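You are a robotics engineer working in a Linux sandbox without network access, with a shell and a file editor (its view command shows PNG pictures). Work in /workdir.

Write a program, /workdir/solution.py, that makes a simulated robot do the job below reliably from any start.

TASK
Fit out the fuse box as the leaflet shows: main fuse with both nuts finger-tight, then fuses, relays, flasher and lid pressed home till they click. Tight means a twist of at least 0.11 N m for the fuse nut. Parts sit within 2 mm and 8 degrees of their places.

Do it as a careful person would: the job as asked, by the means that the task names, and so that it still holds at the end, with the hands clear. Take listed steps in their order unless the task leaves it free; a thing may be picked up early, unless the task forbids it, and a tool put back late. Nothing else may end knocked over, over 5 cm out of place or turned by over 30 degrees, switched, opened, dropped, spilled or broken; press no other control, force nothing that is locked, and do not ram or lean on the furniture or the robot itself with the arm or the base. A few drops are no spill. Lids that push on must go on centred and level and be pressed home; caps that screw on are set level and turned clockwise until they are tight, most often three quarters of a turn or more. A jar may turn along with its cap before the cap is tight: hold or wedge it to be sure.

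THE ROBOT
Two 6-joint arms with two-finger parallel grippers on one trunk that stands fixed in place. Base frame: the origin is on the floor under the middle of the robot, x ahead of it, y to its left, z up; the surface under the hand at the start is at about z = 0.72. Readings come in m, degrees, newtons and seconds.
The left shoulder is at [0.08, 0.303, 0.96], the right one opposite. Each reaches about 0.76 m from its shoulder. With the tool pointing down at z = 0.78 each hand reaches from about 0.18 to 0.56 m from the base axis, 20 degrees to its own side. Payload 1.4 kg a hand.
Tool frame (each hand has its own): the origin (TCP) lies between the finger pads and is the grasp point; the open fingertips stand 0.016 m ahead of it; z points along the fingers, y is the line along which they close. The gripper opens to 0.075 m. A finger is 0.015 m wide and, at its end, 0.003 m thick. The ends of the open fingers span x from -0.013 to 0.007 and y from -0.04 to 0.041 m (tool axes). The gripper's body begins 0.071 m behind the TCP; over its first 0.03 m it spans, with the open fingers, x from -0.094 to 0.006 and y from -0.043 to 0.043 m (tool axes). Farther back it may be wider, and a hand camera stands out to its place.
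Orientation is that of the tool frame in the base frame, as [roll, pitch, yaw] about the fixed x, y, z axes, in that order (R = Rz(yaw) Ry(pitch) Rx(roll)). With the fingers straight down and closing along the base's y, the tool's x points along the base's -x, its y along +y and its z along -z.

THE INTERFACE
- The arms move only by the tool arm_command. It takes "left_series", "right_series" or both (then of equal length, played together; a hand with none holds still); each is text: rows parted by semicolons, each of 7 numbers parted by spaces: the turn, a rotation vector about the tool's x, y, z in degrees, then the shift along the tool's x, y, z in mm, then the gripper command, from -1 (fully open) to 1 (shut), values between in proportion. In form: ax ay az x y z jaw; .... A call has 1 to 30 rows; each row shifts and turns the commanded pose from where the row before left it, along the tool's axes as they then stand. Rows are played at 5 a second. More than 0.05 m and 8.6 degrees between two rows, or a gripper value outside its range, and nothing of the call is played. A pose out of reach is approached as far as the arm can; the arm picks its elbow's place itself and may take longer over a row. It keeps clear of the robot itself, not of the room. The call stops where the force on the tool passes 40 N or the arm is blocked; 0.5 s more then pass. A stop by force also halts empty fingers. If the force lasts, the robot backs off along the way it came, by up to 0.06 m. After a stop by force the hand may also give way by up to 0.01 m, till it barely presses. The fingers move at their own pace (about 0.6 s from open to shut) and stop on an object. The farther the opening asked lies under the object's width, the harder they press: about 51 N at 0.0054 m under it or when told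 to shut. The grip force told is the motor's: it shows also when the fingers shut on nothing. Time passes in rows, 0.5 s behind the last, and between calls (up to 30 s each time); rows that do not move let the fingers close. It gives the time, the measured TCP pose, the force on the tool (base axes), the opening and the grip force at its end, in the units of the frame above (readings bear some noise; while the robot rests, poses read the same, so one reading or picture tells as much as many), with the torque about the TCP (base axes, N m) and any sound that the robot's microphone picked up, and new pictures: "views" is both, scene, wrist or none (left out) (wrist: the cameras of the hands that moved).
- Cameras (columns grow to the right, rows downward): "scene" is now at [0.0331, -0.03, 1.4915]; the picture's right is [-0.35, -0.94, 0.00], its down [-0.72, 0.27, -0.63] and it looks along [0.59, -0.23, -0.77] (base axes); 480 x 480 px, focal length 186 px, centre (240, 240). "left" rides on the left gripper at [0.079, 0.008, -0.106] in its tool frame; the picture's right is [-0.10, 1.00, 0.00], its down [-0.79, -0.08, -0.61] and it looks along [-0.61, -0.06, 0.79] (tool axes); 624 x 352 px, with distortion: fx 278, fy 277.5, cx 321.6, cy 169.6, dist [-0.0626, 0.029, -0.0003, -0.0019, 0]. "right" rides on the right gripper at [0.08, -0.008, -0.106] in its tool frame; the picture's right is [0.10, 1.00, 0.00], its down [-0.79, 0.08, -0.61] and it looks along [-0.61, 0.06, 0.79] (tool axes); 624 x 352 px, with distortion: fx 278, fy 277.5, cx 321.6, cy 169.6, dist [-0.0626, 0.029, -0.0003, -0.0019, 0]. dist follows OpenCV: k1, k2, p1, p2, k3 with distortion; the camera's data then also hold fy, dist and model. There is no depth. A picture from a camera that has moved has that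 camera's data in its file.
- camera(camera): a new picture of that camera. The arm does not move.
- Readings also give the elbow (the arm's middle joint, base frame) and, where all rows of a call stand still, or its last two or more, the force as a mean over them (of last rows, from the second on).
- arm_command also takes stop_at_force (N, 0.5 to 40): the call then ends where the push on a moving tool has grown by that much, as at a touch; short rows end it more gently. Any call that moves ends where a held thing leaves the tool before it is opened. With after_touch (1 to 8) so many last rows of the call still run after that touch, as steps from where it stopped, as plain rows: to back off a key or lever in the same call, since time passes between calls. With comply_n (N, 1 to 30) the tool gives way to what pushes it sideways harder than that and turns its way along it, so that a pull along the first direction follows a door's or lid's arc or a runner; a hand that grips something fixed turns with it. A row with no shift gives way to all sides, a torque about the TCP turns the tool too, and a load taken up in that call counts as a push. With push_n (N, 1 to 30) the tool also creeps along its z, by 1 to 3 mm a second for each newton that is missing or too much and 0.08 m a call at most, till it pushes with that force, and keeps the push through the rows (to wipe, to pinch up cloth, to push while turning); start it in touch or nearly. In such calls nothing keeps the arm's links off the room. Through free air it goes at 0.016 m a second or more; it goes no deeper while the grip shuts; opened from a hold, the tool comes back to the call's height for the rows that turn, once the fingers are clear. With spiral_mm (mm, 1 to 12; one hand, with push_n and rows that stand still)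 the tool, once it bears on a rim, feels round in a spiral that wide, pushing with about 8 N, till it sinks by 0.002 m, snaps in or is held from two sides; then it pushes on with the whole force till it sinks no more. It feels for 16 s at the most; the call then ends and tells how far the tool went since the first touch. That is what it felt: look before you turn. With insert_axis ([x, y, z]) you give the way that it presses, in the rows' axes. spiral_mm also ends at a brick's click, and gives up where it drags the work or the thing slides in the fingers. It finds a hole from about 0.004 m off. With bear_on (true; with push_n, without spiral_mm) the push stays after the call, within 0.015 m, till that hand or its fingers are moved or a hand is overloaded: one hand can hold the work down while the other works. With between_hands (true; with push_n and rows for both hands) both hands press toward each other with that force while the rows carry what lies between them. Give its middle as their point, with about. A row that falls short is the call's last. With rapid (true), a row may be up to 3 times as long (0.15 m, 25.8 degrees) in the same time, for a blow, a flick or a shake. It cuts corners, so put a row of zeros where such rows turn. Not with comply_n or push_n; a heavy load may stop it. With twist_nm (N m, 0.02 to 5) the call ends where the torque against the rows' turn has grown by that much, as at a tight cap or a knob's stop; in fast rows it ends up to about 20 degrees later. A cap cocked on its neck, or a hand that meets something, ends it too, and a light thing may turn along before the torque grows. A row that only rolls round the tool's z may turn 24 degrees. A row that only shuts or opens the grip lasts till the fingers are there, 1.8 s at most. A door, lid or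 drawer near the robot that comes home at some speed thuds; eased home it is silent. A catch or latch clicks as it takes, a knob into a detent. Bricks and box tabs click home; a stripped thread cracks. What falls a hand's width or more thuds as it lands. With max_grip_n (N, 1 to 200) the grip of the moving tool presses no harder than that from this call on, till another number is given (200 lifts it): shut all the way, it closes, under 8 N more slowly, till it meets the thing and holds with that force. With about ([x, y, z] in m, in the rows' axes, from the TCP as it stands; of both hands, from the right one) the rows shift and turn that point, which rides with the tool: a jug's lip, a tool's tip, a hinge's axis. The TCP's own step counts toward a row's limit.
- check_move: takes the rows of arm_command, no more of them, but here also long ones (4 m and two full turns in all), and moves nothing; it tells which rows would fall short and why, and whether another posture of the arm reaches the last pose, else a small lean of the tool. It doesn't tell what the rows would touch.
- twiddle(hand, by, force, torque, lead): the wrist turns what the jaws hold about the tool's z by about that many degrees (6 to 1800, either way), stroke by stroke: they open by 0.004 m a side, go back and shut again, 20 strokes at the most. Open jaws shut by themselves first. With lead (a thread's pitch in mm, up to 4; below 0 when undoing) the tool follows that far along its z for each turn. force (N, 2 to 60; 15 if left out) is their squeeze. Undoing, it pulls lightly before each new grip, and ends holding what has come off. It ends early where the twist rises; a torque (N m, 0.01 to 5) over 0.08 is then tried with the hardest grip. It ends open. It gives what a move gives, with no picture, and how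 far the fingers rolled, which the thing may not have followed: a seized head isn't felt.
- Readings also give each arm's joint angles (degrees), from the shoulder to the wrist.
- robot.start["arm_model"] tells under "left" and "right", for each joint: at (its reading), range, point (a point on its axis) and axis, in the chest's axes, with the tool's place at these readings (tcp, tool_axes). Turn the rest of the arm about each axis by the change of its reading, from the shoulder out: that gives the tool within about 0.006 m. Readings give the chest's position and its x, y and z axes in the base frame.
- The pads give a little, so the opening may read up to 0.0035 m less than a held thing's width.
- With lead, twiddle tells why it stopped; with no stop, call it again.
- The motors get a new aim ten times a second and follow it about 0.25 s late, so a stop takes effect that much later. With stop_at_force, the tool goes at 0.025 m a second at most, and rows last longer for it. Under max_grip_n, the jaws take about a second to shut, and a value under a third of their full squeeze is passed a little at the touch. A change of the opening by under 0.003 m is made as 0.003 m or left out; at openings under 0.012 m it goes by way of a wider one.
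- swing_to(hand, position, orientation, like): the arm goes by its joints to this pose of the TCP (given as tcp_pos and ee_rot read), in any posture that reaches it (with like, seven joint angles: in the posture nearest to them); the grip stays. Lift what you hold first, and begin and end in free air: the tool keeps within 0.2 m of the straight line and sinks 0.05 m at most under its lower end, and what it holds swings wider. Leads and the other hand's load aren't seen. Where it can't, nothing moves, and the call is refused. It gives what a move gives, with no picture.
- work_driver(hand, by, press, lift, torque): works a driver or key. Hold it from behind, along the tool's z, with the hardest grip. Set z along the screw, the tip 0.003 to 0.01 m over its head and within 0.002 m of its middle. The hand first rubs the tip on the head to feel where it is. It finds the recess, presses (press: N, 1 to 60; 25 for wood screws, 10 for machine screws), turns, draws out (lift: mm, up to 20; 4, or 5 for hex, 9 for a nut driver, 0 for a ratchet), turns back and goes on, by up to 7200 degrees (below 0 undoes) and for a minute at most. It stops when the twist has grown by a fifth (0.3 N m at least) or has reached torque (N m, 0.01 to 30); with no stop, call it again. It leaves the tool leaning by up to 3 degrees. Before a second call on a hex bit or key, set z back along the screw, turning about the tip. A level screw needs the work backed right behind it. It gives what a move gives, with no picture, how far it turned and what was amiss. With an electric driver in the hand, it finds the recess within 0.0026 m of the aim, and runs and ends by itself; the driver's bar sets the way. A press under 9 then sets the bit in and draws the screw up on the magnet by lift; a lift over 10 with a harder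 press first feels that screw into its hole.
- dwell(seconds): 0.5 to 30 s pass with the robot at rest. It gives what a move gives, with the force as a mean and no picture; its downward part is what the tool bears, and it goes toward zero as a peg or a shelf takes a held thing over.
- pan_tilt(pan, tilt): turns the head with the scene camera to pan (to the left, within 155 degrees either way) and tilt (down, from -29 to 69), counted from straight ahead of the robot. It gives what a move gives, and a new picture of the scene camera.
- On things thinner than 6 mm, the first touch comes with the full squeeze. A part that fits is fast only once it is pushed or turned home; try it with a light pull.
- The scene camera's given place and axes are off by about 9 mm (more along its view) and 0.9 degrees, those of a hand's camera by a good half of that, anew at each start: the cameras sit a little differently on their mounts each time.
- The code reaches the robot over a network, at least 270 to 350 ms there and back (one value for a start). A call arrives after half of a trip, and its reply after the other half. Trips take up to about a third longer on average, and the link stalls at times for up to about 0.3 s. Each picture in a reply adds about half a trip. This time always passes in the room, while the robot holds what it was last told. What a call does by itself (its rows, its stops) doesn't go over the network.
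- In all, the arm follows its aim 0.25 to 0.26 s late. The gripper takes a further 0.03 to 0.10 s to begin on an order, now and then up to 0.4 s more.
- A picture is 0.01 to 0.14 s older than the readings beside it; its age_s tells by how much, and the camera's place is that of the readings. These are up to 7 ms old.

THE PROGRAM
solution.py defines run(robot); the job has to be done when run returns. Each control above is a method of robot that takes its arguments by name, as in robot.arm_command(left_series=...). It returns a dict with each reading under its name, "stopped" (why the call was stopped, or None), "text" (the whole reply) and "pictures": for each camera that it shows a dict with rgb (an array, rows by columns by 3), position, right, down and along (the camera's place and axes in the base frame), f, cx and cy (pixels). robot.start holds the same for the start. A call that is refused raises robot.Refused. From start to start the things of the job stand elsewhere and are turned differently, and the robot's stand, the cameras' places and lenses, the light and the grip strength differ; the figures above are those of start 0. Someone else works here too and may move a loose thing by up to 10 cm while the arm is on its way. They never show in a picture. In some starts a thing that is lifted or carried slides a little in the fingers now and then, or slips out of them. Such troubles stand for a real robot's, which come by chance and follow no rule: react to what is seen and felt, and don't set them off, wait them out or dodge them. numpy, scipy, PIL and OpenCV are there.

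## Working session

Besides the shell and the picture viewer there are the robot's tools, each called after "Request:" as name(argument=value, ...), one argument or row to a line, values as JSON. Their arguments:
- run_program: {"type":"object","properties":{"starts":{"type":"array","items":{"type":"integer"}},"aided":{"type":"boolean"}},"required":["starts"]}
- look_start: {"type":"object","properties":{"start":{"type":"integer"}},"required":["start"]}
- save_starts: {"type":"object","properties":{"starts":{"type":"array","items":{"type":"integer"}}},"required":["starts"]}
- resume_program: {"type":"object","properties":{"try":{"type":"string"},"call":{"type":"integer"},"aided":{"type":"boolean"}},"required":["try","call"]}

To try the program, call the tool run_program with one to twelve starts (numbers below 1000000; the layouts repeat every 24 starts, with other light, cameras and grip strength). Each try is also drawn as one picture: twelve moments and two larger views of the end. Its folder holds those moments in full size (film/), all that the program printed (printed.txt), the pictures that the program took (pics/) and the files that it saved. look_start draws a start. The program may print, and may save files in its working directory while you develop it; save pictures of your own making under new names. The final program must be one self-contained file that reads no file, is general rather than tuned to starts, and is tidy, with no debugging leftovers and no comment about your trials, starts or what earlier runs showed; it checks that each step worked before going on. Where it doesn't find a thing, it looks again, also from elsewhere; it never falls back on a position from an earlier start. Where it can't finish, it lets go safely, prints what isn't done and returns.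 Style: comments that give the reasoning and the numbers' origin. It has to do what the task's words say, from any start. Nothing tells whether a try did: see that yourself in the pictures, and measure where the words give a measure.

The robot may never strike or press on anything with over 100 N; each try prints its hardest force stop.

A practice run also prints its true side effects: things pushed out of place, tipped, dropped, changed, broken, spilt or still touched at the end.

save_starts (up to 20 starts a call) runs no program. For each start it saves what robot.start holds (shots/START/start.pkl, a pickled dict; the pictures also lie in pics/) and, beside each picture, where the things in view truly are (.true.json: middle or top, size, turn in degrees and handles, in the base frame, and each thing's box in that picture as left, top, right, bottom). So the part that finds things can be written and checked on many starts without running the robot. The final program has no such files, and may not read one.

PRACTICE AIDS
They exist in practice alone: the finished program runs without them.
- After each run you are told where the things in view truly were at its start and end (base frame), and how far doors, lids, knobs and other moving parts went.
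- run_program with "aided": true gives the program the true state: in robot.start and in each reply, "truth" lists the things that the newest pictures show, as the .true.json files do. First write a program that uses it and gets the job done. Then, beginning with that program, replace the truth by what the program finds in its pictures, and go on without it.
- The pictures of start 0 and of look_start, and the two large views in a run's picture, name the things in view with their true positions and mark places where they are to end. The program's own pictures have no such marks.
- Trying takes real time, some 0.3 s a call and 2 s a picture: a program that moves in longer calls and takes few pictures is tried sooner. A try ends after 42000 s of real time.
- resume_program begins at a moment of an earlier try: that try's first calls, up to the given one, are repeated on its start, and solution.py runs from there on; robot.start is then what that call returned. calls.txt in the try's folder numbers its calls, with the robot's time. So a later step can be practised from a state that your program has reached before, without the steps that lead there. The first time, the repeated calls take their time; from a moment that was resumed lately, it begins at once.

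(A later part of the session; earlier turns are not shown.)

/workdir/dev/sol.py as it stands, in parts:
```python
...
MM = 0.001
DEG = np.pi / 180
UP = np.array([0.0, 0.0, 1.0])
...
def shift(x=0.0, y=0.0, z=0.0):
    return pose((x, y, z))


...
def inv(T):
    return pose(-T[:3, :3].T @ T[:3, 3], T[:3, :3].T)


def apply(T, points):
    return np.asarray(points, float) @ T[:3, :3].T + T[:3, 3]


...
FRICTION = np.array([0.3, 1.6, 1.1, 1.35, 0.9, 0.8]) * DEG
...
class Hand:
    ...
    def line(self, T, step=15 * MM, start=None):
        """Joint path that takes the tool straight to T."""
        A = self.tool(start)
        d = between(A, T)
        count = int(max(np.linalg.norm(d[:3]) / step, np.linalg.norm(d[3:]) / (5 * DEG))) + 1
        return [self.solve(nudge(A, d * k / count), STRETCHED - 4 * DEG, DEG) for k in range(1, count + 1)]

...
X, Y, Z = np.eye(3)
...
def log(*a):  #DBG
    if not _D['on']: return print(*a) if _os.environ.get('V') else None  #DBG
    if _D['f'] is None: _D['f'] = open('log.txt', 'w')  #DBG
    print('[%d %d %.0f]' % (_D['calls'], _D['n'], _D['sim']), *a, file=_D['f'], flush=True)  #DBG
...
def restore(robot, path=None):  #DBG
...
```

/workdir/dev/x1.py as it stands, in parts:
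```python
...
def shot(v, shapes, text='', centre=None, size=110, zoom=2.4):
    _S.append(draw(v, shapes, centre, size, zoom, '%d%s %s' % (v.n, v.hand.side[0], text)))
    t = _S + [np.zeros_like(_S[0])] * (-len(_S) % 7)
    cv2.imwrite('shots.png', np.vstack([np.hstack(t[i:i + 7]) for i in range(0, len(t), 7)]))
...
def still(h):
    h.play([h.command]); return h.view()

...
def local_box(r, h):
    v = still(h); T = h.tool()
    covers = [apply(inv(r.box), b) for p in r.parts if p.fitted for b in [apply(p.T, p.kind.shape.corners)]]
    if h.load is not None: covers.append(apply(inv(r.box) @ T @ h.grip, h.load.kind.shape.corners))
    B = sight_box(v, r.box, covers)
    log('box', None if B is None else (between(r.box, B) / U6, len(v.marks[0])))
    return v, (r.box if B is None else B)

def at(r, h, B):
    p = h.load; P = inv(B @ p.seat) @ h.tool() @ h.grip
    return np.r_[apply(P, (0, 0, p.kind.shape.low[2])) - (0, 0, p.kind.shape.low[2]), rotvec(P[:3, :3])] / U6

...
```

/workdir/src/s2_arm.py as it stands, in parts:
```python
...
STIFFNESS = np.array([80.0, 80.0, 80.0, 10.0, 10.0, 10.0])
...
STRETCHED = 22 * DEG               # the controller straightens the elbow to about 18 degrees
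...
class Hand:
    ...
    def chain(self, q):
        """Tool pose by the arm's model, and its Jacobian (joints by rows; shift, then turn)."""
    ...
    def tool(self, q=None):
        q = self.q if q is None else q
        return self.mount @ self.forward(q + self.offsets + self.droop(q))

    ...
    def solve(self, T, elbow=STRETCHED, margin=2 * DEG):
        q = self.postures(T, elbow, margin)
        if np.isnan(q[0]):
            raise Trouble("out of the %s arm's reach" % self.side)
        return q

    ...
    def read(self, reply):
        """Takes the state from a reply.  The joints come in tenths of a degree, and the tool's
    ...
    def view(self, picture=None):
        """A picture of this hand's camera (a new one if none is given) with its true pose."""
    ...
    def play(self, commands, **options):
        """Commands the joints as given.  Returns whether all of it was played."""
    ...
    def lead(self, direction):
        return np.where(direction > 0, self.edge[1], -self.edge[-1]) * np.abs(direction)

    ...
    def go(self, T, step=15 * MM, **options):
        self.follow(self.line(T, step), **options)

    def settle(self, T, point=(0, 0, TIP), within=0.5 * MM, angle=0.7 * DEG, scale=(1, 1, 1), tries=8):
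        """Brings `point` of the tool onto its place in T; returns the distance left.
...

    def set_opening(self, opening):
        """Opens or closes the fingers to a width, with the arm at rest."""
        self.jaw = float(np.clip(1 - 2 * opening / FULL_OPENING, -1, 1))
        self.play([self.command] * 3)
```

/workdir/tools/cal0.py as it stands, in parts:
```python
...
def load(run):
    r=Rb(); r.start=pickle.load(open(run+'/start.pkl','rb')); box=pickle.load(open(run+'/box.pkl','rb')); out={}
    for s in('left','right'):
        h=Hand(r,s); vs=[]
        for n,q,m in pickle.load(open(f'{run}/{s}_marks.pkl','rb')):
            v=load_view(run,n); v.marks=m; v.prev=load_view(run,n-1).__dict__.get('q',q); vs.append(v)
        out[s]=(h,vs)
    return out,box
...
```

```bash
cd /workdir; cat runs/019_start3/log.txt; tail -32 runs/019_start3/trace.txt | cut -c1-260; cp runs/019_start3/shots.png pics/a.png
```

```text
[0 0 0] restore /workdir/runs/018_start3/cp/0000455.8_handed.pkl 456.1
[0 0 0] drift [-0.   -0.08  0.09 -0.11 -0.11  0.11]
[0 0 0] drift [-0.    0.1   0.1  -0.19 -0.17  0.07]
[5 1 476] box (array([-0.72,  0.4 , -0.24, -0.04,  0.01, -0.1 ]), 12)
[5 1 476] checkpoint above
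[15 2 493] box (array([-1.28,  1.1 , -0.31, -0.1 , -0.02,  0.08]), 11)
[15 2 493] TRY 0 3 [-0.3   0.42  7.56 -0.71  0.48 -0.01]
[16 2 496]   plain [-0.26  0.47  5.96 -0.51  0.39 -0.1 ] [ 0.6 -0.9  3.3]
[17 3 497] box (array([-1.03,  1.07, -0.29,  0.02, -0.  , -0.03]), 11)
[17 3 497]   plain [-0.49  0.41  5.94 -0.62  0.36  0.02] [0.74 0.35 2.01]
[28 5 516] box (array([-0.6 ,  0.01, -0.06, -0.02,  0.01, -0.12]), 11)
[28 5 516] TRY 0 -2 [ 0.11 -0.    8.94 -0.31  0.07  0.08]
[29 5 519]   plain [ 0.72 -0.22  6.63  0.06 -0.07  0.16] [1.4 1.3 0.8]
[30 6 520] box (array([-0.17, -0.39, -0.35,  0.03,  0.02, -0.12]), 11)
[30 6 520]   plain [ 0.1   0.4   6.91  0.01 -0.08  0.18] [1.01 1.32 1.21]
[41 8 540] box (array([-0.36,  0.04, -0.08,  0.02,  0.03, -0.08]), 11)
[41 8 540] TRY 3 0 [ 3.87  0.16  7.67  0.18  0.13 -0.22]
[42 8 542]   plain [3.16 0.31 6.39 0.07 0.11 0.06] [-0.1  1.2  2.4]
[43 9 544] box (array([-0.96,  0.63, -0.29,  0.  ,  0.02,  0.02]), 11)
[43 9 544]   plain [ 3.76 -0.25  6.66  0.08  0.12 -0.04] [0.43 1.01 2.29]
[54 11 563] box (array([-0.87,  0.19,  0.05, -0.08,  0.01, -0.16]), 10)
[54 11 563] TRY -2 0 [-2.9   0.12  8.14 -0.19  0.42  0.32]
[55 11 566]   plain [-3.    0.05  6.69 -0.29  0.43  0.22] [1.3 0.5 5.2]
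[56 12 567] box (array([-0.83,  0.35, -0.19, -0.19, -0.09, -0.18]), 8)
[56 12 567]   plain [-3.1  -0.05  7.   -0.19  0.52  0.3 ] [0.86 0.43 4.12]
[67 14 586] box (array([-0.89,  0.53,  0.01, -0.05,  0.04, -0.07]), 11)
[67 14 586] TRY 0 1 [ 0.11  1.1   8.59 -0.49  0.23  0.09]
[68 14 589]   plain [-0.12  0.27  6.48 -0.47  0.15  0.02] [0.9 1.7 0.4]
[69 15 590] box (array([-0.4 ,  0.3 , -0.25,  0.08,  0.02, -0.1 ]), 11)
[69 15 590]   plain [-0.46  0.42  6.64 -0.52  0.2   0.03] [0.52 0.49 0.85]
[78 17 606] box (array([-0.38, -0.16, -0.2 , -0.07, -0.02, -0.14]), 11)
[78 17 606] TRY 0 0 [-0.13  0.38  8.18 -0.07  0.08  0.06]
[79 17 610]   plain [ 0.03  0.17  6.75  0.01  0.03 -0.01] [0.8 0.5 2.6]
[80 18 611] box (array([-0.19, -0.35, -0.3 , -0.02, -0.01, -0.14]), 11)
[80 18 611]   plain [-0.16  0.41  6.91 -0.04  0.03  0.  ] [-0.27  0.4   0.4 ]
[81 19 616]     None ["right joints allow a turn about the tool's z of: [70.0, -70.0]"] F [-2.46 -1.77 12.01]
[81 19 616]   pushed [-0.22  0.75  0.85 -0.1  -0.04  0.13]
54 563.2 209/2 send r tip [430.63 -55.48 760.65] q [34.17 45.98 86.17 36.48 99.27 40.1 ] F [0.61 0.09 0.25] M [ 0.   -0.01  0.02] op 0.0039 54.4 
55 566.3 212/2 send r tip [430.53 -55.53 759.2 ] q [34.2  46.18 86.17 36.37 99.36 40.22] F [1.3 0.5 5.2] M [-0.03  0.05  0.03] op 0.0039 54.8 
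56 567.3 213/2 send r tip [430.47 -55.44 759.21] q [34.22 46.18 86.17 36.37 99.36 40.18] F [0.86 0.43 4.12] M [0.01 0.08 0.04] op 0.0039 55.0 
57 570.1 216/2 send r tip [430.88 -55.78 760.87] q [34.18 45.88 86.3  36.42 99.52 40.59] F [1.7 1.1 0.3] M [-0.01  0.02 -0.01] op 0.0039 54.7 
58 571.8 217/2 send r tip [435.98 -52.19 763.61] q [34.23 46.09 85.21 36.42 99.53 40.29] F [ 0.5  0.  -0.2] M [-0.01  0.03  0.01] op 0.0039 54.4 
59 573.5 219/2 send r tip [432.81 -54.61 761.19] q [34.19 46.1  85.81 36.43 99.52 40.28] F [ 0.  -0.9 -0.3] M [ 0.03 -0.02  0.02] op 0.0039 55.2 
60 575.2 221/2 send r tip [432.76 -55.49 760.49] q [34.12 46.2  85.79 36.49 99.57 40.26] F [-0.6  0.1  0.4] M [ 0.03 -0.03  0.02] op 0.0039 54.8 
61 576.9 223/2 send r tip [432.94 -54.88 759.55] q [34.2  46.59 85.3  36.8  99.6  40.21] F [-0.1  0.8 -0.8] M [0.01 0.   0.03] op 0.0039 54.8 
62 578.5 225/2 send r tip [432.77 -55.01 759.56] q [34.2  46.56 85.37 36.78 99.6  40.21] F [0.1 0.9 0.1] M [0.   0.   0.02] op 0.0039 55.3 
63 580.2 226/2 send r tip [432.96 -55.01 759.9 ] q [34.18 46.56 85.27 36.88 99.61 40.21] F [ 0.2  0.1 -0.7] M [0.03 0.02 0.04] op 0.0039 54.9 
64 581.9 228/2 send r tip [434.14 -54.58 761.33] q [34.16 46.58 84.88 37.18 99.64 40.24] F [1. 0. 0.] M [-0.02  0.03  0.  ] op 0.0039 54.6 
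65 583.5 229/2 send r tip [433.99 -54.86 761.04] q [34.12 46.61 84.89 37.19 99.6  40.23] F [0.1 0.1 0.8] M [0.02 0.   0.02] op 0.0039 54.8 
66 585.2 231/2 send r tip [433.75 -54.48 761.04] q [34.18 46.61 84.89 37.19 99.61 40.21] F [1.2 0.7 0.2] M [ 0.03 -0.01 -0.01] op 0.0039 55.1 
67 586.3 232/2 send r tip [433.71 -54.42 761.09] q [34.19 46.6  84.89 37.19 99.6  40.21] F [ 0.89  0.48 -0.31] M [ 0.02 -0.01  0.01] op 0.0039 55.3 
68 589.4 235/2 send r tip [433.39 -55.23 758.98] q [34.14 46.62 85.4  36.59 99.65 40.23] F [0.9 1.7 0.4] M [0.02 0.   0.03] op 0.0039 55.0 
69 590.5 236/2 send r tip [433.54 -55.32 758.83] q [34.09 46.63 85.43 36.53 99.57 40.2 ] F [0.52 0.49 0.85] M [-0.04  0.04  0.03] op 0.0039 55.0 
70 593.4 240/2 send r tip [433.76 -55.96 759.38] q [33.98 46.47 85.58 36.47 99.52 40.19] F [2.  0.1 0.2] M [ 0.   -0.02  0.01] op 0.0039 55.3 
71 595.1 241/2 send r tip [433.6  -55.65 759.48] q [33.98 46.44 85.63 36.41 99.39 40.09] F [1.9 1.4 0.7] M [-0.01  0.    0.01] op 0.0039 55.2 
72 596.8 243/2 send r tip [433.43 -55.79 759.23] q [33.99 46.39 85.78 36.27 99.42 40.09] F [ 0.8 -1.   0. ] M [-0.02  0.02  0.01] op 0.0039 55.3 
73 598.5 244/2 send r tip [433.5  -55.75 759.09] q [33.99 46.39 85.81 36.21 99.42 40.09] F [-0.2  0.4 -0.3] M [ 0.02  0.03 -0.02] op 0.0039 54.7 
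74 600.2 246/2 send r tip [435.04 -54.62 763.97] q [34.01 45.68 85.89 36.2  99.43 40.09] F [-0.4  0.2  0. ] M [0.01 0.01 0.05] op 0.0039 55.0 
75 601.9 248/2 send r tip [433.41 -55.69 760.07] q [33.99 46.2  85.91 36.22 99.38 40.13] F [1.  1.6 0.8] M [-0.01  0.   -0.02] op 0.0039 54.7 
76 603.7 249/2 send r tip [433.57 -55.51 760.65] q [34.01 46.12 85.92 36.21 99.41 40.13] F [ 1.3 -0.7 -0.3] M [ 0.01 -0.01  0.01] op 0.0039 55.1 
77 605.4 251/2 send r tip [433.81 -55.91 760.65] q [33.94 46.12 85.92 36.21 99.4  40.1 ] F [-0.2  0.6 -1. ] M [-0.02  0.    0.  ] op 0.0039 55.4 
78 606.5 252/2 send r tip [433.81 -55.87 760.42] q [33.95 46.16 85.9  36.21 99.4  40.11] F [0.08 0.2  0.34] M [0.   0.02 0.01] op 0.0039 54.6 
79 609.6 256/2 send r tip [433.94 -56.1  759.  ] q [33.9  46.24 86.13 35.82 99.37 40.12] F [0.8 0.5 2.6] M [-0.05  0.03  0.02] op 0.0039 55.0 
80 610.7 257/2 send r tip [433.94 -56.05 759.05] q [33.91 46.23 86.13 35.82 99.37 40.13] F [-0.27  0.4   0.4 ] M [0.   0.02 0.01] op 0.0039 54.8 
81 615.8 263/2 send r tip [433.9  -55.69 752.99] q [33.99 46.92 86.41 34.82 99.44 40.07] F [-2.46 -1.77 12.01] M [-0.11  0.05 -0.03] op 0.0039 55.0 
82 617.5 265/2 rebase r tip [433.96 -55.61 756.15] q [33.98 46.56 86.27 35.29 99.4  40.01] F [-0.4  0.   5.3] M [ 0.   -0.07  0.03] op 0.0039 55.4 
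83 619.2 266/2 send r tip [433.92 -55.57 756.48] q [33.98 46.5  86.29 35.3  99.4  40.01] F [-0.16  0.05  1.28] M [-0.04 -0.01  0.01] op 0.0129 0.0 
84 621.5 268/2 send r tip [433.7  -56.08 786.15] q [33.93 43.41 84.41 40.32 99.43 39.99] F [-0.4 -1.3  0.4] M [-0.03  0.    0.02] op 0.0129 0.0 
85 622.6 268/2 send r tip [433.64 -56.02 786.15] q [33.94 43.41 84.41 40.32 99.42 40.  ] F [ 0.3   0.24 -0.22] M [-0.02 -0.03  0.  ] op 0.0129 0.1 
```

View /workdir/runs/019_start3/shots.png

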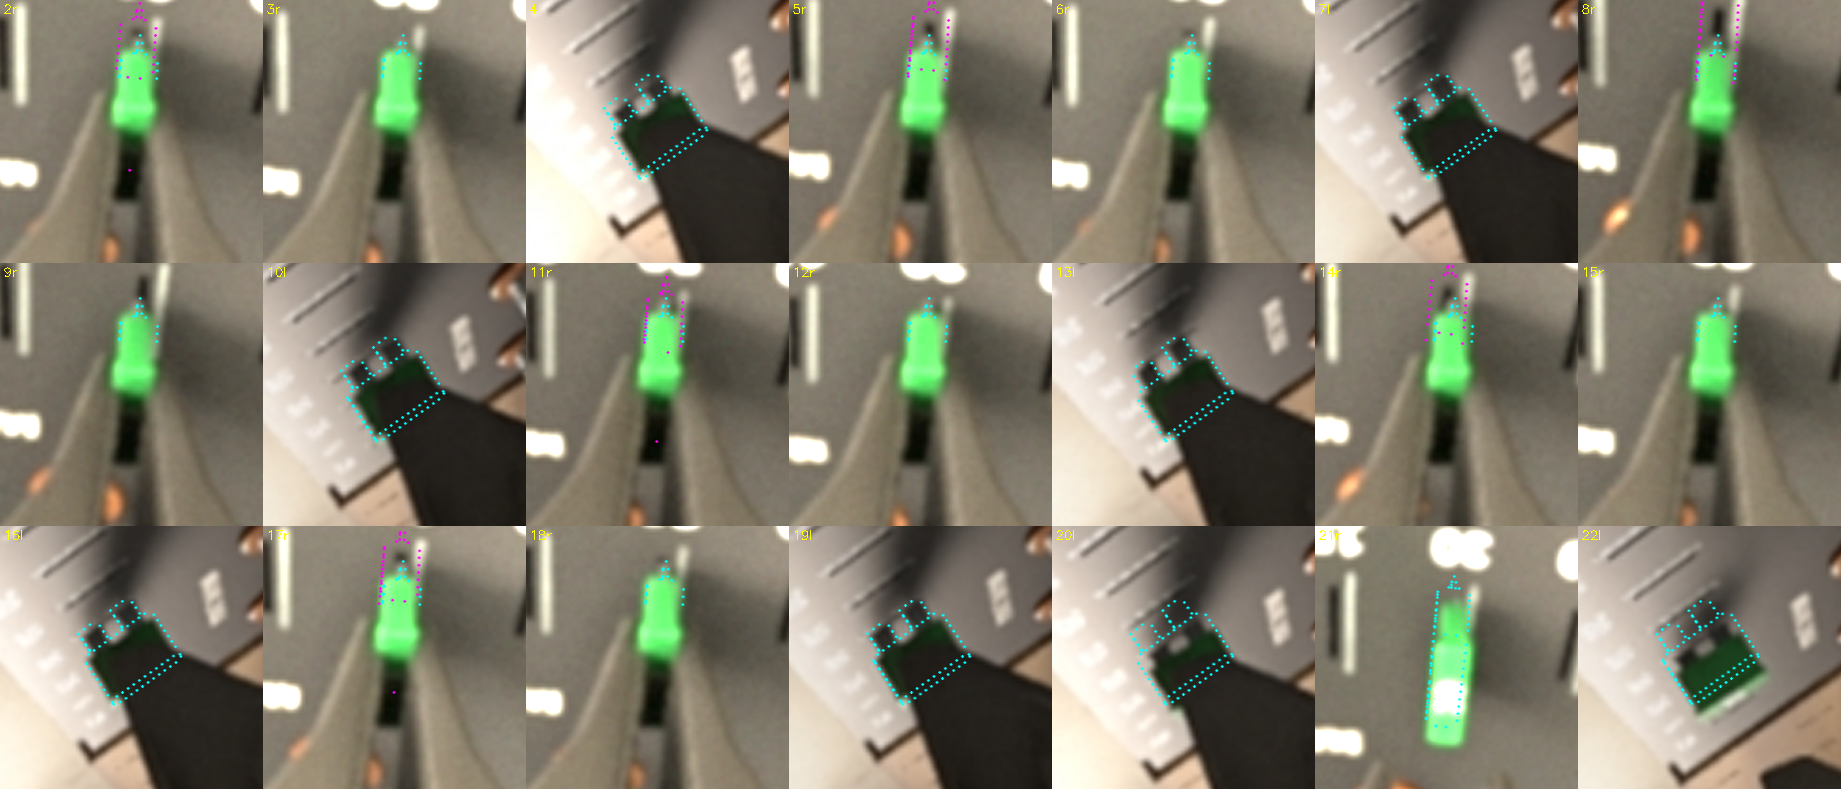

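```bash
cd /workdir; python3 - <<'E'
import re
s=open('src/s2_arm.py').read()
s=s.replace('''    def set_opening(self, opening):''','''    def press(self, T, point, force, rise=5, hold=3):
        """Moves `point` of the tool straight to its place in T and pushes on with `force`, then eases off.

        Each joint is commanded beyond its place by just the torque that this force asks of it.  A
        plain command beyond the contact would push askew and let the soft wrist fold.
        """
        goal = self.solve(T, STRETCHED - 4 * DEG, DEG)
        J = self.chain(self.q + self.offsets)[1]
        torque = (J[:, :3] + np.cross(J[:, 3:], self.tool()[:3, :3] @ point)) @ force
        way = np.where(np.abs(goal - self.q) > 0.12 * DEG, np.sign(goal - self.q), 0)
        start = self.q + 0.9 * self.lead(way)
        peak = goal + 0.9 * self.lead(way) + torque / STIFFNESS
        self.play([start + (peak - start) * k / rise for k in range(rise + 1)] + [peak] * hold)
        return self.force

    def ease(self):
        self.play([(self.command + self.q) / 2, self.q.copy()])

    def set_opening(self, opening):''')
open('src/s2_arm.py','w').write(s)
E
cat > dev/e7.py <<'E'

def truth(r, h, name):
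    h.view(); rep = r.robot.camera(camera=h.side)
    for t in rep.get('truth') or []:
        P = apply(inv(r.box), t['centre']) / MM
        if name in t['name'] and abs(P[0]) < 80 and abs(P[1]) < 110: log('   truth', t['name'], P, t['size'], t['yaw'])

def run(robot):
    r = restore(robot); L, h = r.hands; p = h.load
    n = int(_os.getcwd().split('/')[-1][:3])
    dx, dy = [(0, 0), (0, 2.5), (3, -1.5)][n % 3]
    pin = -p.kind.shape.low[2] - p.seat[2, 3]; point = apply(h.grip, (0, 0, p.kind.shape.low[2]))
    goal = lambda B, up, dx=0, dy=0: B @ shift(dx * MM, dy * MM, pin + up * MM) @ p.seat @ inv(h.grip)
    v, B = local_box(r, h)
    h.go(goal(B, 9, dx, dy)); h.settle(goal(B, 8, dx, dy), point, .3 * MM)
    v, B = local_box(r, h); log('TRY', dx, dy, at(r, h, B)); shot(v, [(p.kind.shape, h.tool() @ h.grip), (p.kind.shape, B @ p.seat)], size=70, zoom=3.77)
    truth(r, h, 'fuse')
    for up in (6, 4, 2, 0):
        h.go(goal(B, up, dx, dy), 1.5 * MM, learn=False); log('  plain', up, at(r, h, B), h.force)
    v, B = local_box(r, h); log('  plain', at(r, h, B), h.force); truth(r, h, 'fuse')
    shot(L.view(), [(p.kind.shape, h.tool() @ h.grip)], size=70, zoom=3.77)
    for F in (6, 12, 18, 24, 30):
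        h.press(shift(z=-.004) @ h.tool(), point, -F * UP); log('F', F, at(r, h, B), h.force, h.moment, [l for l in h.reply['text'].splitlines() if not l.startswith(('left_', 'right_', 'time', 'chest', 'head'))])
        truth(r, h, 'fuse'); shot(L.view(), [(p.kind.shape, h.tool() @ h.grip)], size=70, zoom=3.77)
        h.ease(); h.ease(); v, B2 = local_box(r, h); log('  eased', at(r, h, B2), h.force)
    h.set_opening(.013); h.load = None; h.go(shift(z=.03) @ h.tool())
    for v in (still(h), L.view()): shot(v, [(p.kind.shape, B @ p.seat)], size=70, zoom=3.77)
    truth(r, h, 'fuse')
E
tools/build dev/x1.py dev/e7.py; python3 -c "import solution"
```

```text
(no output)
```

Request:
resume_program(
  try="019_start3",
  call=243,
  aided=true,
)

```text
start 3: the program ran to its end; ended at 559 s after 71 calls; force stops 0; side effects: none; picture: runs/020_start3/film.png
truly, at the start (base frame, m): main fuse middle [0.268, 0.255, 0.726], turned -102.0 degrees; ten amp fuse middle [0.617, -0.233, 0.722], turned -136.0 degrees; fifteen amp fuse middle [0.625, -0.338, 0.722], turned 114.0 degrees; twenty amp fuse middle [0.619, -0.176, 0.722], turned -163.0 degrees; ten amp fuse middle [0.451, -0.165, 0.726], turned 90.0 degrees; thirty amp fuse middle [0.36, -0.146, 0.722], turned -64.0 degrees; fifteen amp fuse middle [0.297, -0.241, 0.722], turned -12.0 degrees; five amp fuse middle [0.623, -0.122, 0.722], turned -152.0 degrees; twenty amp fuse middle [0.281, -0.309, 0.722], turned -39.0 degrees; horn relay middle [0.353, -0.421, 0.734], turned -37.0 degrees; fan relay middle [0.613, 0.019, 0.734], turned 42.0 degrees; pump relay middle [0.609, -0.049, 0.734], turned 36.0 degrees; flasher unit middle [0.304, -0.076, 0.734], turned -170.0 degrees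; cartridge fuse middle [0.5, -0.442, 0.726], turned 111.0 degrees; cartridge fuse middle [0.651, -0.425, 0.726], turned -102.0 degrees; fuse nut middle [0.347, 0.01, 0.725], turned -167.0 degrees
truly, at the end (base frame, m): main fuse middle [0.268, 0.255, 0.726], turned -102.0 degrees; ten amp fuse middle [0.617, -0.233, 0.722], turned -136.0 degrees; fifteen amp fuse middle [0.625, -0.338, 0.722], turned 114.0 degrees; twenty amp fuse middle [0.619, -0.176, 0.722], turned -163.0 degrees; ten amp fuse middle [0.451, -0.165, 0.726], turned 90.0 degrees; thirty amp fuse middle [0.433, -0.058, 0.755], turned 86.0 degrees; fifteen amp fuse middle [0.297, -0.241, 0.722], turned -12.0 degrees; twenty amp fuse middle [0.281, -0.309, 0.722], turned -39.0 degrees; horn relay middle [0.353, -0.421, 0.734], turned -37.0 degrees; fan relay middle [0.613, 0.019, 0.734], turned 42.0 degrees; pump relay middle [0.609, -0.049, 0.734], turned 36.0 degrees; flasher unit middle [0.304, -0.076, 0.734], turned -170.0 degrees; cartridge fuse middle [0.651, -0.425, 0.726], turned -102.0 degrees; fuse nut middle [0.347, 0.01, 0.725], turned -167.0 degrees; fuse nut middle [0.257, -0.081, 0.725], turned -115.0 degrees; fuse box lid middle [0.527, 0.196, 0.749], turned 75.0 degrees
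```

```bash
cd /workdir; cat runs/020_start3/log.txt | cut -c1-250
```

```text
[0 0 0] restore /workdir/runs/019_start3/cp/0000475.8_above.pkl 475.8
[0 0 0] drift [ 0.   -0.   -0.01  0.    0.    0.  ]
[0 0 0] drift [ 0.01 -0.01  0.    0.01 -0.    0.01]
[1 1 477] box (array([-0.81,  0.46, -0.2 , -0.04,  0.02, -0.09]), 12)
[11 2 494] box (array([-0.83,  0.14, -0.08, -0.03,  0.05, -0.07]), 10)
[11 2 494] TRY 3 -1.5 [ 2.89 -1.37 14.11 -0.08  0.   -0.04]
[11 3 494]    truth thirty amp fuse [-39.52 -12.48  16.69] [0.005, 0.019, 0.019] 85.0
[12 3 498]   plain 6 [ 3.99 -1.44 13.    0.08 -0.18 -0.06] [1.  0.8 0.3]
[13 3 500]   plain 4 [ 4.99 -0.38 12.68  0.27 -0.42 -0.02] [ 0.4 -0.2  0. ]
[14 3 502]   plain 2 [ 4.94 -0.07 10.74  0.31 -0.55  0.02] [-0.4 -0.8 -0.4]
[15 3 505]   plain 0 [ 4.4   0.56 10.73  0.34 -0.52  0.12] [-0.8 -0.4 -0.1]
[16 4 506] box (array([-1.09,  0.5 , -0.45, -0.02,  0.06, -0.01]), 11)
[16 4 506]   plain [ 4.84  0.08 11.16  0.34 -0.53  0.04] [-0.6  -0.28  0.47]
[16 5 506]    truth thirty amp fuse [-37.6  -11.32  13.69] [0.005, 0.019, 0.019] 85.0
[17 6 511] F 6 [ 2.32 -1.53  5.48  0.08 -0.22  0.02] [-0.03 -0.75  6.5 ] [-0.06  0.08  0.01] ["right joints allow a turn about the tool's z of: [80.0, -80.0]"]
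[17 7 511]    truth thirty amp fuse [-39.52 -12.48   9.69] [0.005, 0.019, 0.019] 85.0
[20 9 516] box (array([-1.04,  0.69, -0.04, -0.1 , -0.04, -0.08]), 10)
[20 9 516]   eased [ 2.85 -1.42  7.06  0.24 -0.22  0.09] [-0.58  0.32  2.96]
[21 9 520] F 12 [ 1.56 -1.73  3.85 -0.01 -0.1   0.03] [ 0.22  0.01 13.88] [-0.06  0.12  0.  ] ["right joints allow a turn about the tool's z of: [80.0, -60.0]"]
[21 10 520]    truth thirty amp fuse [-39.52 -12.48   9.69] [0.005, 0.019, 0.019] 85.0
[24 12 525] box (array([-0.51, -0.04, -0.08, -0.13, -0.06, -0.23]), 9)
[24 12 525]   eased [ 2.86 -1.41  7.05  0.29 -0.22  0.14] [0.66 1.21 2.95]
[25 12 528] F 18 [ 1.38 -2.37  2.94  0.    0.08 -0.07] [ 0.66 -0.46 19.92] [-0.05  0.11 -0.03] ["right joints allow a turn about the tool's z of: [80.0, -50.0]"]
[25 13 528]    truth thirty amp fuse [-39.52 -12.48   9.69] [0.005, 0.019, 0.019] 85.0
[28 15 533] box (array([-0.26, -0.3 , -0.13, -0.12, -0.08, -0.24]), 9)
[28 15 533]   eased [ 2.87 -1.4   7.04  0.29 -0.24  0.13] [0.58 0.46 4.49]
[29 15 537] F 24 [-0.67 -3.99  0.43 -0.24  0.37 -0.06] [ 0.65  0.42 26.84] [-0.08  0.18 -0.01] ["right joints allow a turn about the tool's z of: [80.0, -50.0]"]
[29 16 537]    truth thirty amp fuse [-39.52 -12.48   9.69] [0.005, 0.019, 0.019] 85.0
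[32 18 543] box (array([-0.29, -0.46,  0.14, -0.15, -0.06, -0.26]), 9)
[32 18 543]   eased [ 2.89 -1.38  7.02  0.32 -0.26  0.15] [-0.32  0.23  3.39]
[33 18 546] F 30 [-2.97 -5.39 -4.56 -0.63  0.91 -0.05] [ 0.8   0.25 30.45] [-0.03  0.14 -0.02] ["right joints allow a turn about the tool's z of: [80.0, -50.0]"]
[33 19 546]    truth thirty amp fuse [-39.52 -12.48   9.69] [0.005, 0.019, 0.019] 85.0
[36 21 552] box (array([-0.39, -0.14,  0.08, -0.14, -0.08, -0.23]), 9)
[36 21 552]   eased [ 2.91 -1.37  7.01  0.32 -0.28  0.15] [0.43 0.62 4.23]
[39 24 557]    truth thirty amp fuse [-43.58 -11.79   6.69] [0.005, 0.019, 0.019] 86.0
```

View /workdir/runs/020_start3/shots.png

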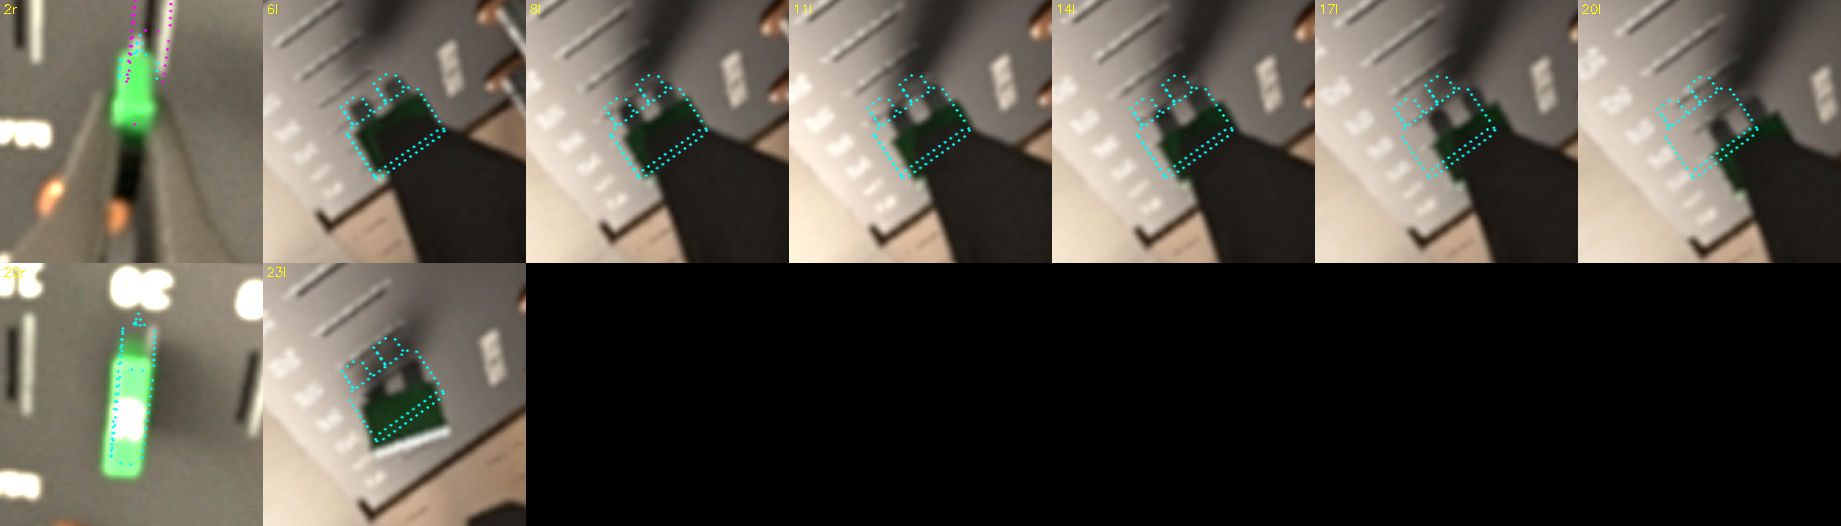

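```bash
cd /workdir; cat > dev/e8.py <<'E'

def run(robot):
    r = restore(robot); L, h = r.hands
    log('edges', h.edge[1] / DEG, h.edge[-1] / DEG)
    h.go(shift(z=.03) @ h.tool())
    rng = np.random.default_rng(0); q0 = h.q.copy(); out = []
    for k in range(130):
        way = np.where(np.abs(h.q - q0) > 1.5 * DEG, np.sign(q0 - h.q), rng.choice([-1, 1], 6))
        lead = way * (FRICTION * rng.uniform(.6, 1.35, 6) + rng.uniform(0, .35, 6) * DEG)
        q = h.q.copy(); n = 3 if k < 80 else 6
        h.play([q + lead] * n + [q + .0 * lead]); q1 = h.q.copy(); h.command = h.command
        out.append(np.r_[n, lead, q1 - q, q])
    np.save('pulses.npy', out)
E
tools/build dev/x1.py dev/e8.py; python3 -c "import solution"
```

```text
(no output)
```

Request:
resume_program(
  try="019_start3",
  call=243,
)

```text
start 3: the program ran to its end; ended at 729 s after 131 calls; force stops 0; side effects: fb fuse4 is still touched; picture: runs/021_start3/film.png
truly, at the start (base frame, m): main fuse middle [0.268, 0.255, 0.726], turned -102.0 degrees; ten amp fuse middle [0.617, -0.233, 0.722], turned -136.0 degrees; fifteen amp fuse middle [0.625, -0.338, 0.722], turned 114.0 degrees; twenty amp fuse middle [0.619, -0.176, 0.722], turned -163.0 degrees; ten amp fuse middle [0.451, -0.165, 0.726], turned 90.0 degrees; thirty amp fuse middle [0.36, -0.146, 0.722], turned -64.0 degrees; fifteen amp fuse middle [0.297, -0.241, 0.722], turned -12.0 degrees; five amp fuse middle [0.623, -0.122, 0.722], turned -152.0 degrees; twenty amp fuse middle [0.281, -0.309, 0.722], turned -39.0 degrees; horn relay middle [0.353, -0.421, 0.734], turned -37.0 degrees; fan relay middle [0.613, 0.019, 0.734], turned 42.0 degrees; pump relay middle [0.609, -0.049, 0.734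], turned 36.0 degrees; flasher unit middle [0.304, -0.076, 0.734], turned -170.0 degrees; cartridge fuse middle [0.5, -0.442, 0.726], turned 111.0 degrees; cartridge fuse middle [0.651, -0.425, 0.726], turned -102.0 degrees; fuse nut middle [0.347, 0.01, 0.725], turned -167.0 degrees
truly, at the end (base frame, m): main fuse middle [0.268, 0.255, 0.726], turned -102.0 degrees; ten amp fuse middle [0.617, -0.233, 0.722], turned -136.0 degrees; fifteen amp fuse middle [0.625, -0.338, 0.722], turned 114.0 degrees; twenty amp fuse middle [0.619, -0.176, 0.722], turned -163.0 degrees; ten amp fuse middle [0.451, -0.165, 0.726], turned 90.0 degrees; thirty amp fuse middle [0.424, -0.055, 0.799], turned 86.0 degrees; fifteen amp fuse middle [0.297, -0.241, 0.722], turned -12.0 degrees; five amp fuse middle [0.623, -0.122, 0.722], turned -152.0 degrees; twenty amp fuse middle [0.281, -0.309, 0.722], turned -39.0 degrees; horn relay middle [0.353, -0.421, 0.734], turned -37.0 degrees; fan relay middle [0.613, 0.019, 0.734], turned 42.0 degrees; pump relay middle [0.609, -0.049, 0.734], turned 36.0 degrees; flasher unit middle [0.304, -0.076, 0.734], turned -170.0 degrees; cartridge fuse middle [0.651, -0.425, 0.726], turned -102.0 degrees; fuse nut middle [0.347, 0.01, 0.725], turned -167.0 degrees; fuse nut middle [0.257, -0.081, 0.725], turned -115.0 degrees
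```

```bash
cd /workdir; cat runs/021_start3/log.txt | tail -1; cat > tools/plot.py <<'E'
import cv2,numpy as np
def panel(series,xl=None,yl=None,title='',size=(520,330)):
    W,H=size;im=np.full((H,W,3),255,np.uint8)
    X=np.concatenate([s[0] for s in series]);Y=np.concatenate([s[1] for s in series])
    xl=xl or (X.min(),X.max());yl=yl or (Y.min(),Y.max())
    px=lambda x:int(40+(x-xl[0])/(xl[1]-xl[0]+1e-12)*(W-50));py=lambda y:int(H-20-(y-yl[0])/(yl[1]-yl[0]+1e-12)*(H-40))
    def ticks(l):
        s=10**np.floor(np.log10((l[1]-l[0]+1e-9)/4));s*=min((1,2,5,10),key=lambda k:abs((l[1]-l[0])/(s*k)-7));return np.arange(np.ceil(l[0]/s)*s,l[1],s)
    for t in ticks(xl):cv2.line(im,(px(t),20),(px(t),H-20),(225,)*3);cv2.putText(im,'%g'%round(t,4),(px(t)-10,H-5),0,.35,(0,0,0))
    for t in ticks(yl):cv2.line(im,(40,py(t)),(W-10,py(t)),(225,)*3);cv2.putText(im,'%g'%round(t,4),(2,py(t)+3),0,.35,(0,0,0))
    C=[(255,0,0),(0,0,255),(0,160,0),(0,160,255),(160,0,160),(0,0,0)]
    for k,s in enumerate(series):
        for x,y in zip(s[0],s[1]):cv2.circle(im,(px(x),py(y)),2,C[k%6],-1)
    cv2.putText(im,title,(45,14),0,.45,(0,0,0));return im
def save(ps,cols,f='/workdir/pics/a.png'):
    ps=ps+[np.zeros_like(ps[0])]*(-len(ps)%cols);cv2.imwrite(f,np.vstack([np.hstack(ps[i:i+cols]) for i in range(0,len(ps),cols)]))
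E
python3 - <<'E'
import sys;sys.path.insert(0,'tools')
from plot import *
d=np.load('runs/021_start3/pulses.npy');n=d[:,0];L=np.degrees(d[:,1:7]);M=np.degrees(d[:,7:13])
ps=[]
for j in range(6):
    same=np.r_[False,np.sign(L[1:,j])==np.sign(L[:-1,j])]
    ps.append(panel([(L[m,j],M[m,j]) for m in ((n==3)&same,(n==3)&~same,(n==6)&same,(n==6)&~same)],title='j%d'%(j+1)))
save(ps,3)
E
```

```text
[0 0 0] edges [0.43 1.35 0.91 1.36 1.19 1.05] [0.72 1.84 1.13 1.76 1.16 1.06]
```

View /workdir/pics/a.png

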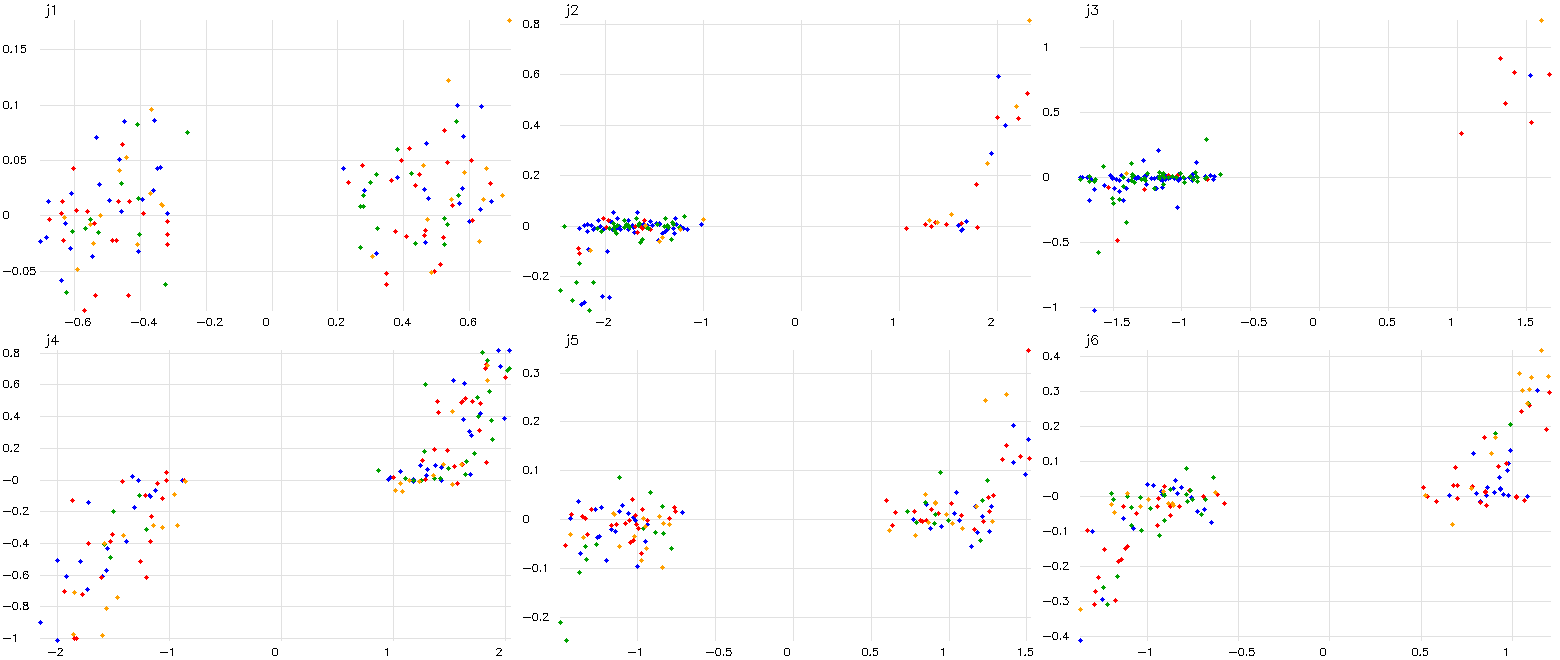

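```bash
cd /workdir; cat > dev/e8.py <<'E'

def run(robot):
    r = restore(robot); L, h = r.hands
    h.go(shift(z=.05) @ h.tool())
    rng = np.random.default_rng(0); q0 = h.q.copy(); out = []
    E = {1: np.array([.7, 1.75, .85, 1.3, 1.25, .9]) * DEG, -1: np.array([.7, 2., 1.5, 1.1, 1.35, 1.05]) * DEG}
    for k in range(170):
        way = np.where(np.abs(h.q - q0) > 1. * DEG, np.sign(q0 - h.q), rng.choice([-1, 1], 6))
        n = 1 if k < 100 else 3
        lead = way * (np.where(way > 0, E[1], E[-1]) + rng.uniform(0, 1.5 if n == 1 else .8, 6) * DEG)
        if k % 2: lead[3:] = 0
        q = h.q.copy()
        h.play([q + lead] * n + [q + .0 * lead]); q1 = h.q.copy()
        out.append(np.r_[n, lead, q1 - q, q, k % 2])
    np.save('pulses.npy', out)
E
tools/build dev/x1.py dev/e8.py; python3 -c "import solution"
```

```text
(no output)
```

Request:
resume_program(
  try="019_start3",
  call=243,
)

```text
start 3: the program ran to its end; ended at 730 s after 171 calls; force stops 0; side effects: fb fuse4 is still touched; picture: runs/022_start3/film.png
truly, at the start (base frame, m): main fuse middle [0.268, 0.255, 0.726], turned -102.0 degrees; ten amp fuse middle [0.617, -0.233, 0.722], turned -136.0 degrees; fifteen amp fuse middle [0.625, -0.338, 0.722], turned 114.0 degrees; twenty amp fuse middle [0.619, -0.176, 0.722], turned -163.0 degrees; ten amp fuse middle [0.451, -0.165, 0.726], turned 90.0 degrees; thirty amp fuse middle [0.36, -0.146, 0.722], turned -64.0 degrees; fifteen amp fuse middle [0.297, -0.241, 0.722], turned -12.0 degrees; five amp fuse middle [0.623, -0.122, 0.722], turned -152.0 degrees; twenty amp fuse middle [0.281, -0.309, 0.722], turned -39.0 degrees; horn relay middle [0.353, -0.421, 0.734], turned -37.0 degrees; fan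 relay middle [0.613, 0.019, 0.734], turned 42.0 degrees; pump relay middle [0.609, -0.049, 0.734], turned 36.0 degrees; flasher unit middle [0.304, -0.076, 0.734], turned -170.0 degrees; cartridge fuse middle [0.5, -0.442, 0.726], turned 111.0 degrees; cartridge fuse middle [0.651, -0.425, 0.726], turned -102.0 degrees; fuse nut middle [0.347, 0.01, 0.725], turned -167.0 degrees
truly, at the end (base frame, m): main fuse middle [0.268, 0.255, 0.726], turned -102.0 degrees; ten amp fuse middle [0.617, -0.233, 0.722], turned -136.0 degrees; fifteen amp fuse middle [0.625, -0.338, 0.722], turned 114.0 degrees; twenty amp fuse middle [0.619, -0.176, 0.722], turned -163.0 degrees; ten amp fuse middle [0.451, -0.165, 0.726], turned 90.0 degrees; thirty amp fuse middle [0.441, -0.059, 0.843], turned 85.0 degrees; fifteen amp fuse middle [0.297, -0.241, 0.722], turned -12.0 degrees; five amp fuse middle [0.623, -0.122, 0.722], turned -152.0 degrees; twenty amp fuse middle [0.281, -0.309, 0.722], turned -39.0 degrees; horn relay middle [0.353, -0.421, 0.734], turned -37.0 degrees; fan relay middle [0.613, 0.019, 0.734], turned 42.0 degrees; pump relay middle [0.609, -0.049, 0.734], turned 36.0 degrees; flasher unit middle [0.304, -0.076, 0.734], turned -170.0 degrees; cartridge fuse middle [0.651, -0.425, 0.726], turned -102.0 degrees; fuse nut middle [0.347, 0.01, 0.725], turned -167.0 degrees; fuse nut middle [0.257, -0.081, 0.725], turned -115.0 degrees
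```

```bash
cd /workdir; python3 - <<'E'
import sys;sys.path.insert(0,'tools')
from plot import *
d=np.load('runs/022_start3/pulses.npy');n=d[:,0];L=np.degrees(d[:,1:7]);M=np.degrees(d[:,7:13]);same=d[:,-1]>0
ps=[]
for j in range(6):
    ps.append(panel([(L[m,j],M[m,j]) for m in ((n==1)&same,(n==1)&~same,(n==3)&same,(n==3)&~same)],title='j%d'%(j+1)))
save(ps,3)
E
```

```text
(no output)
```

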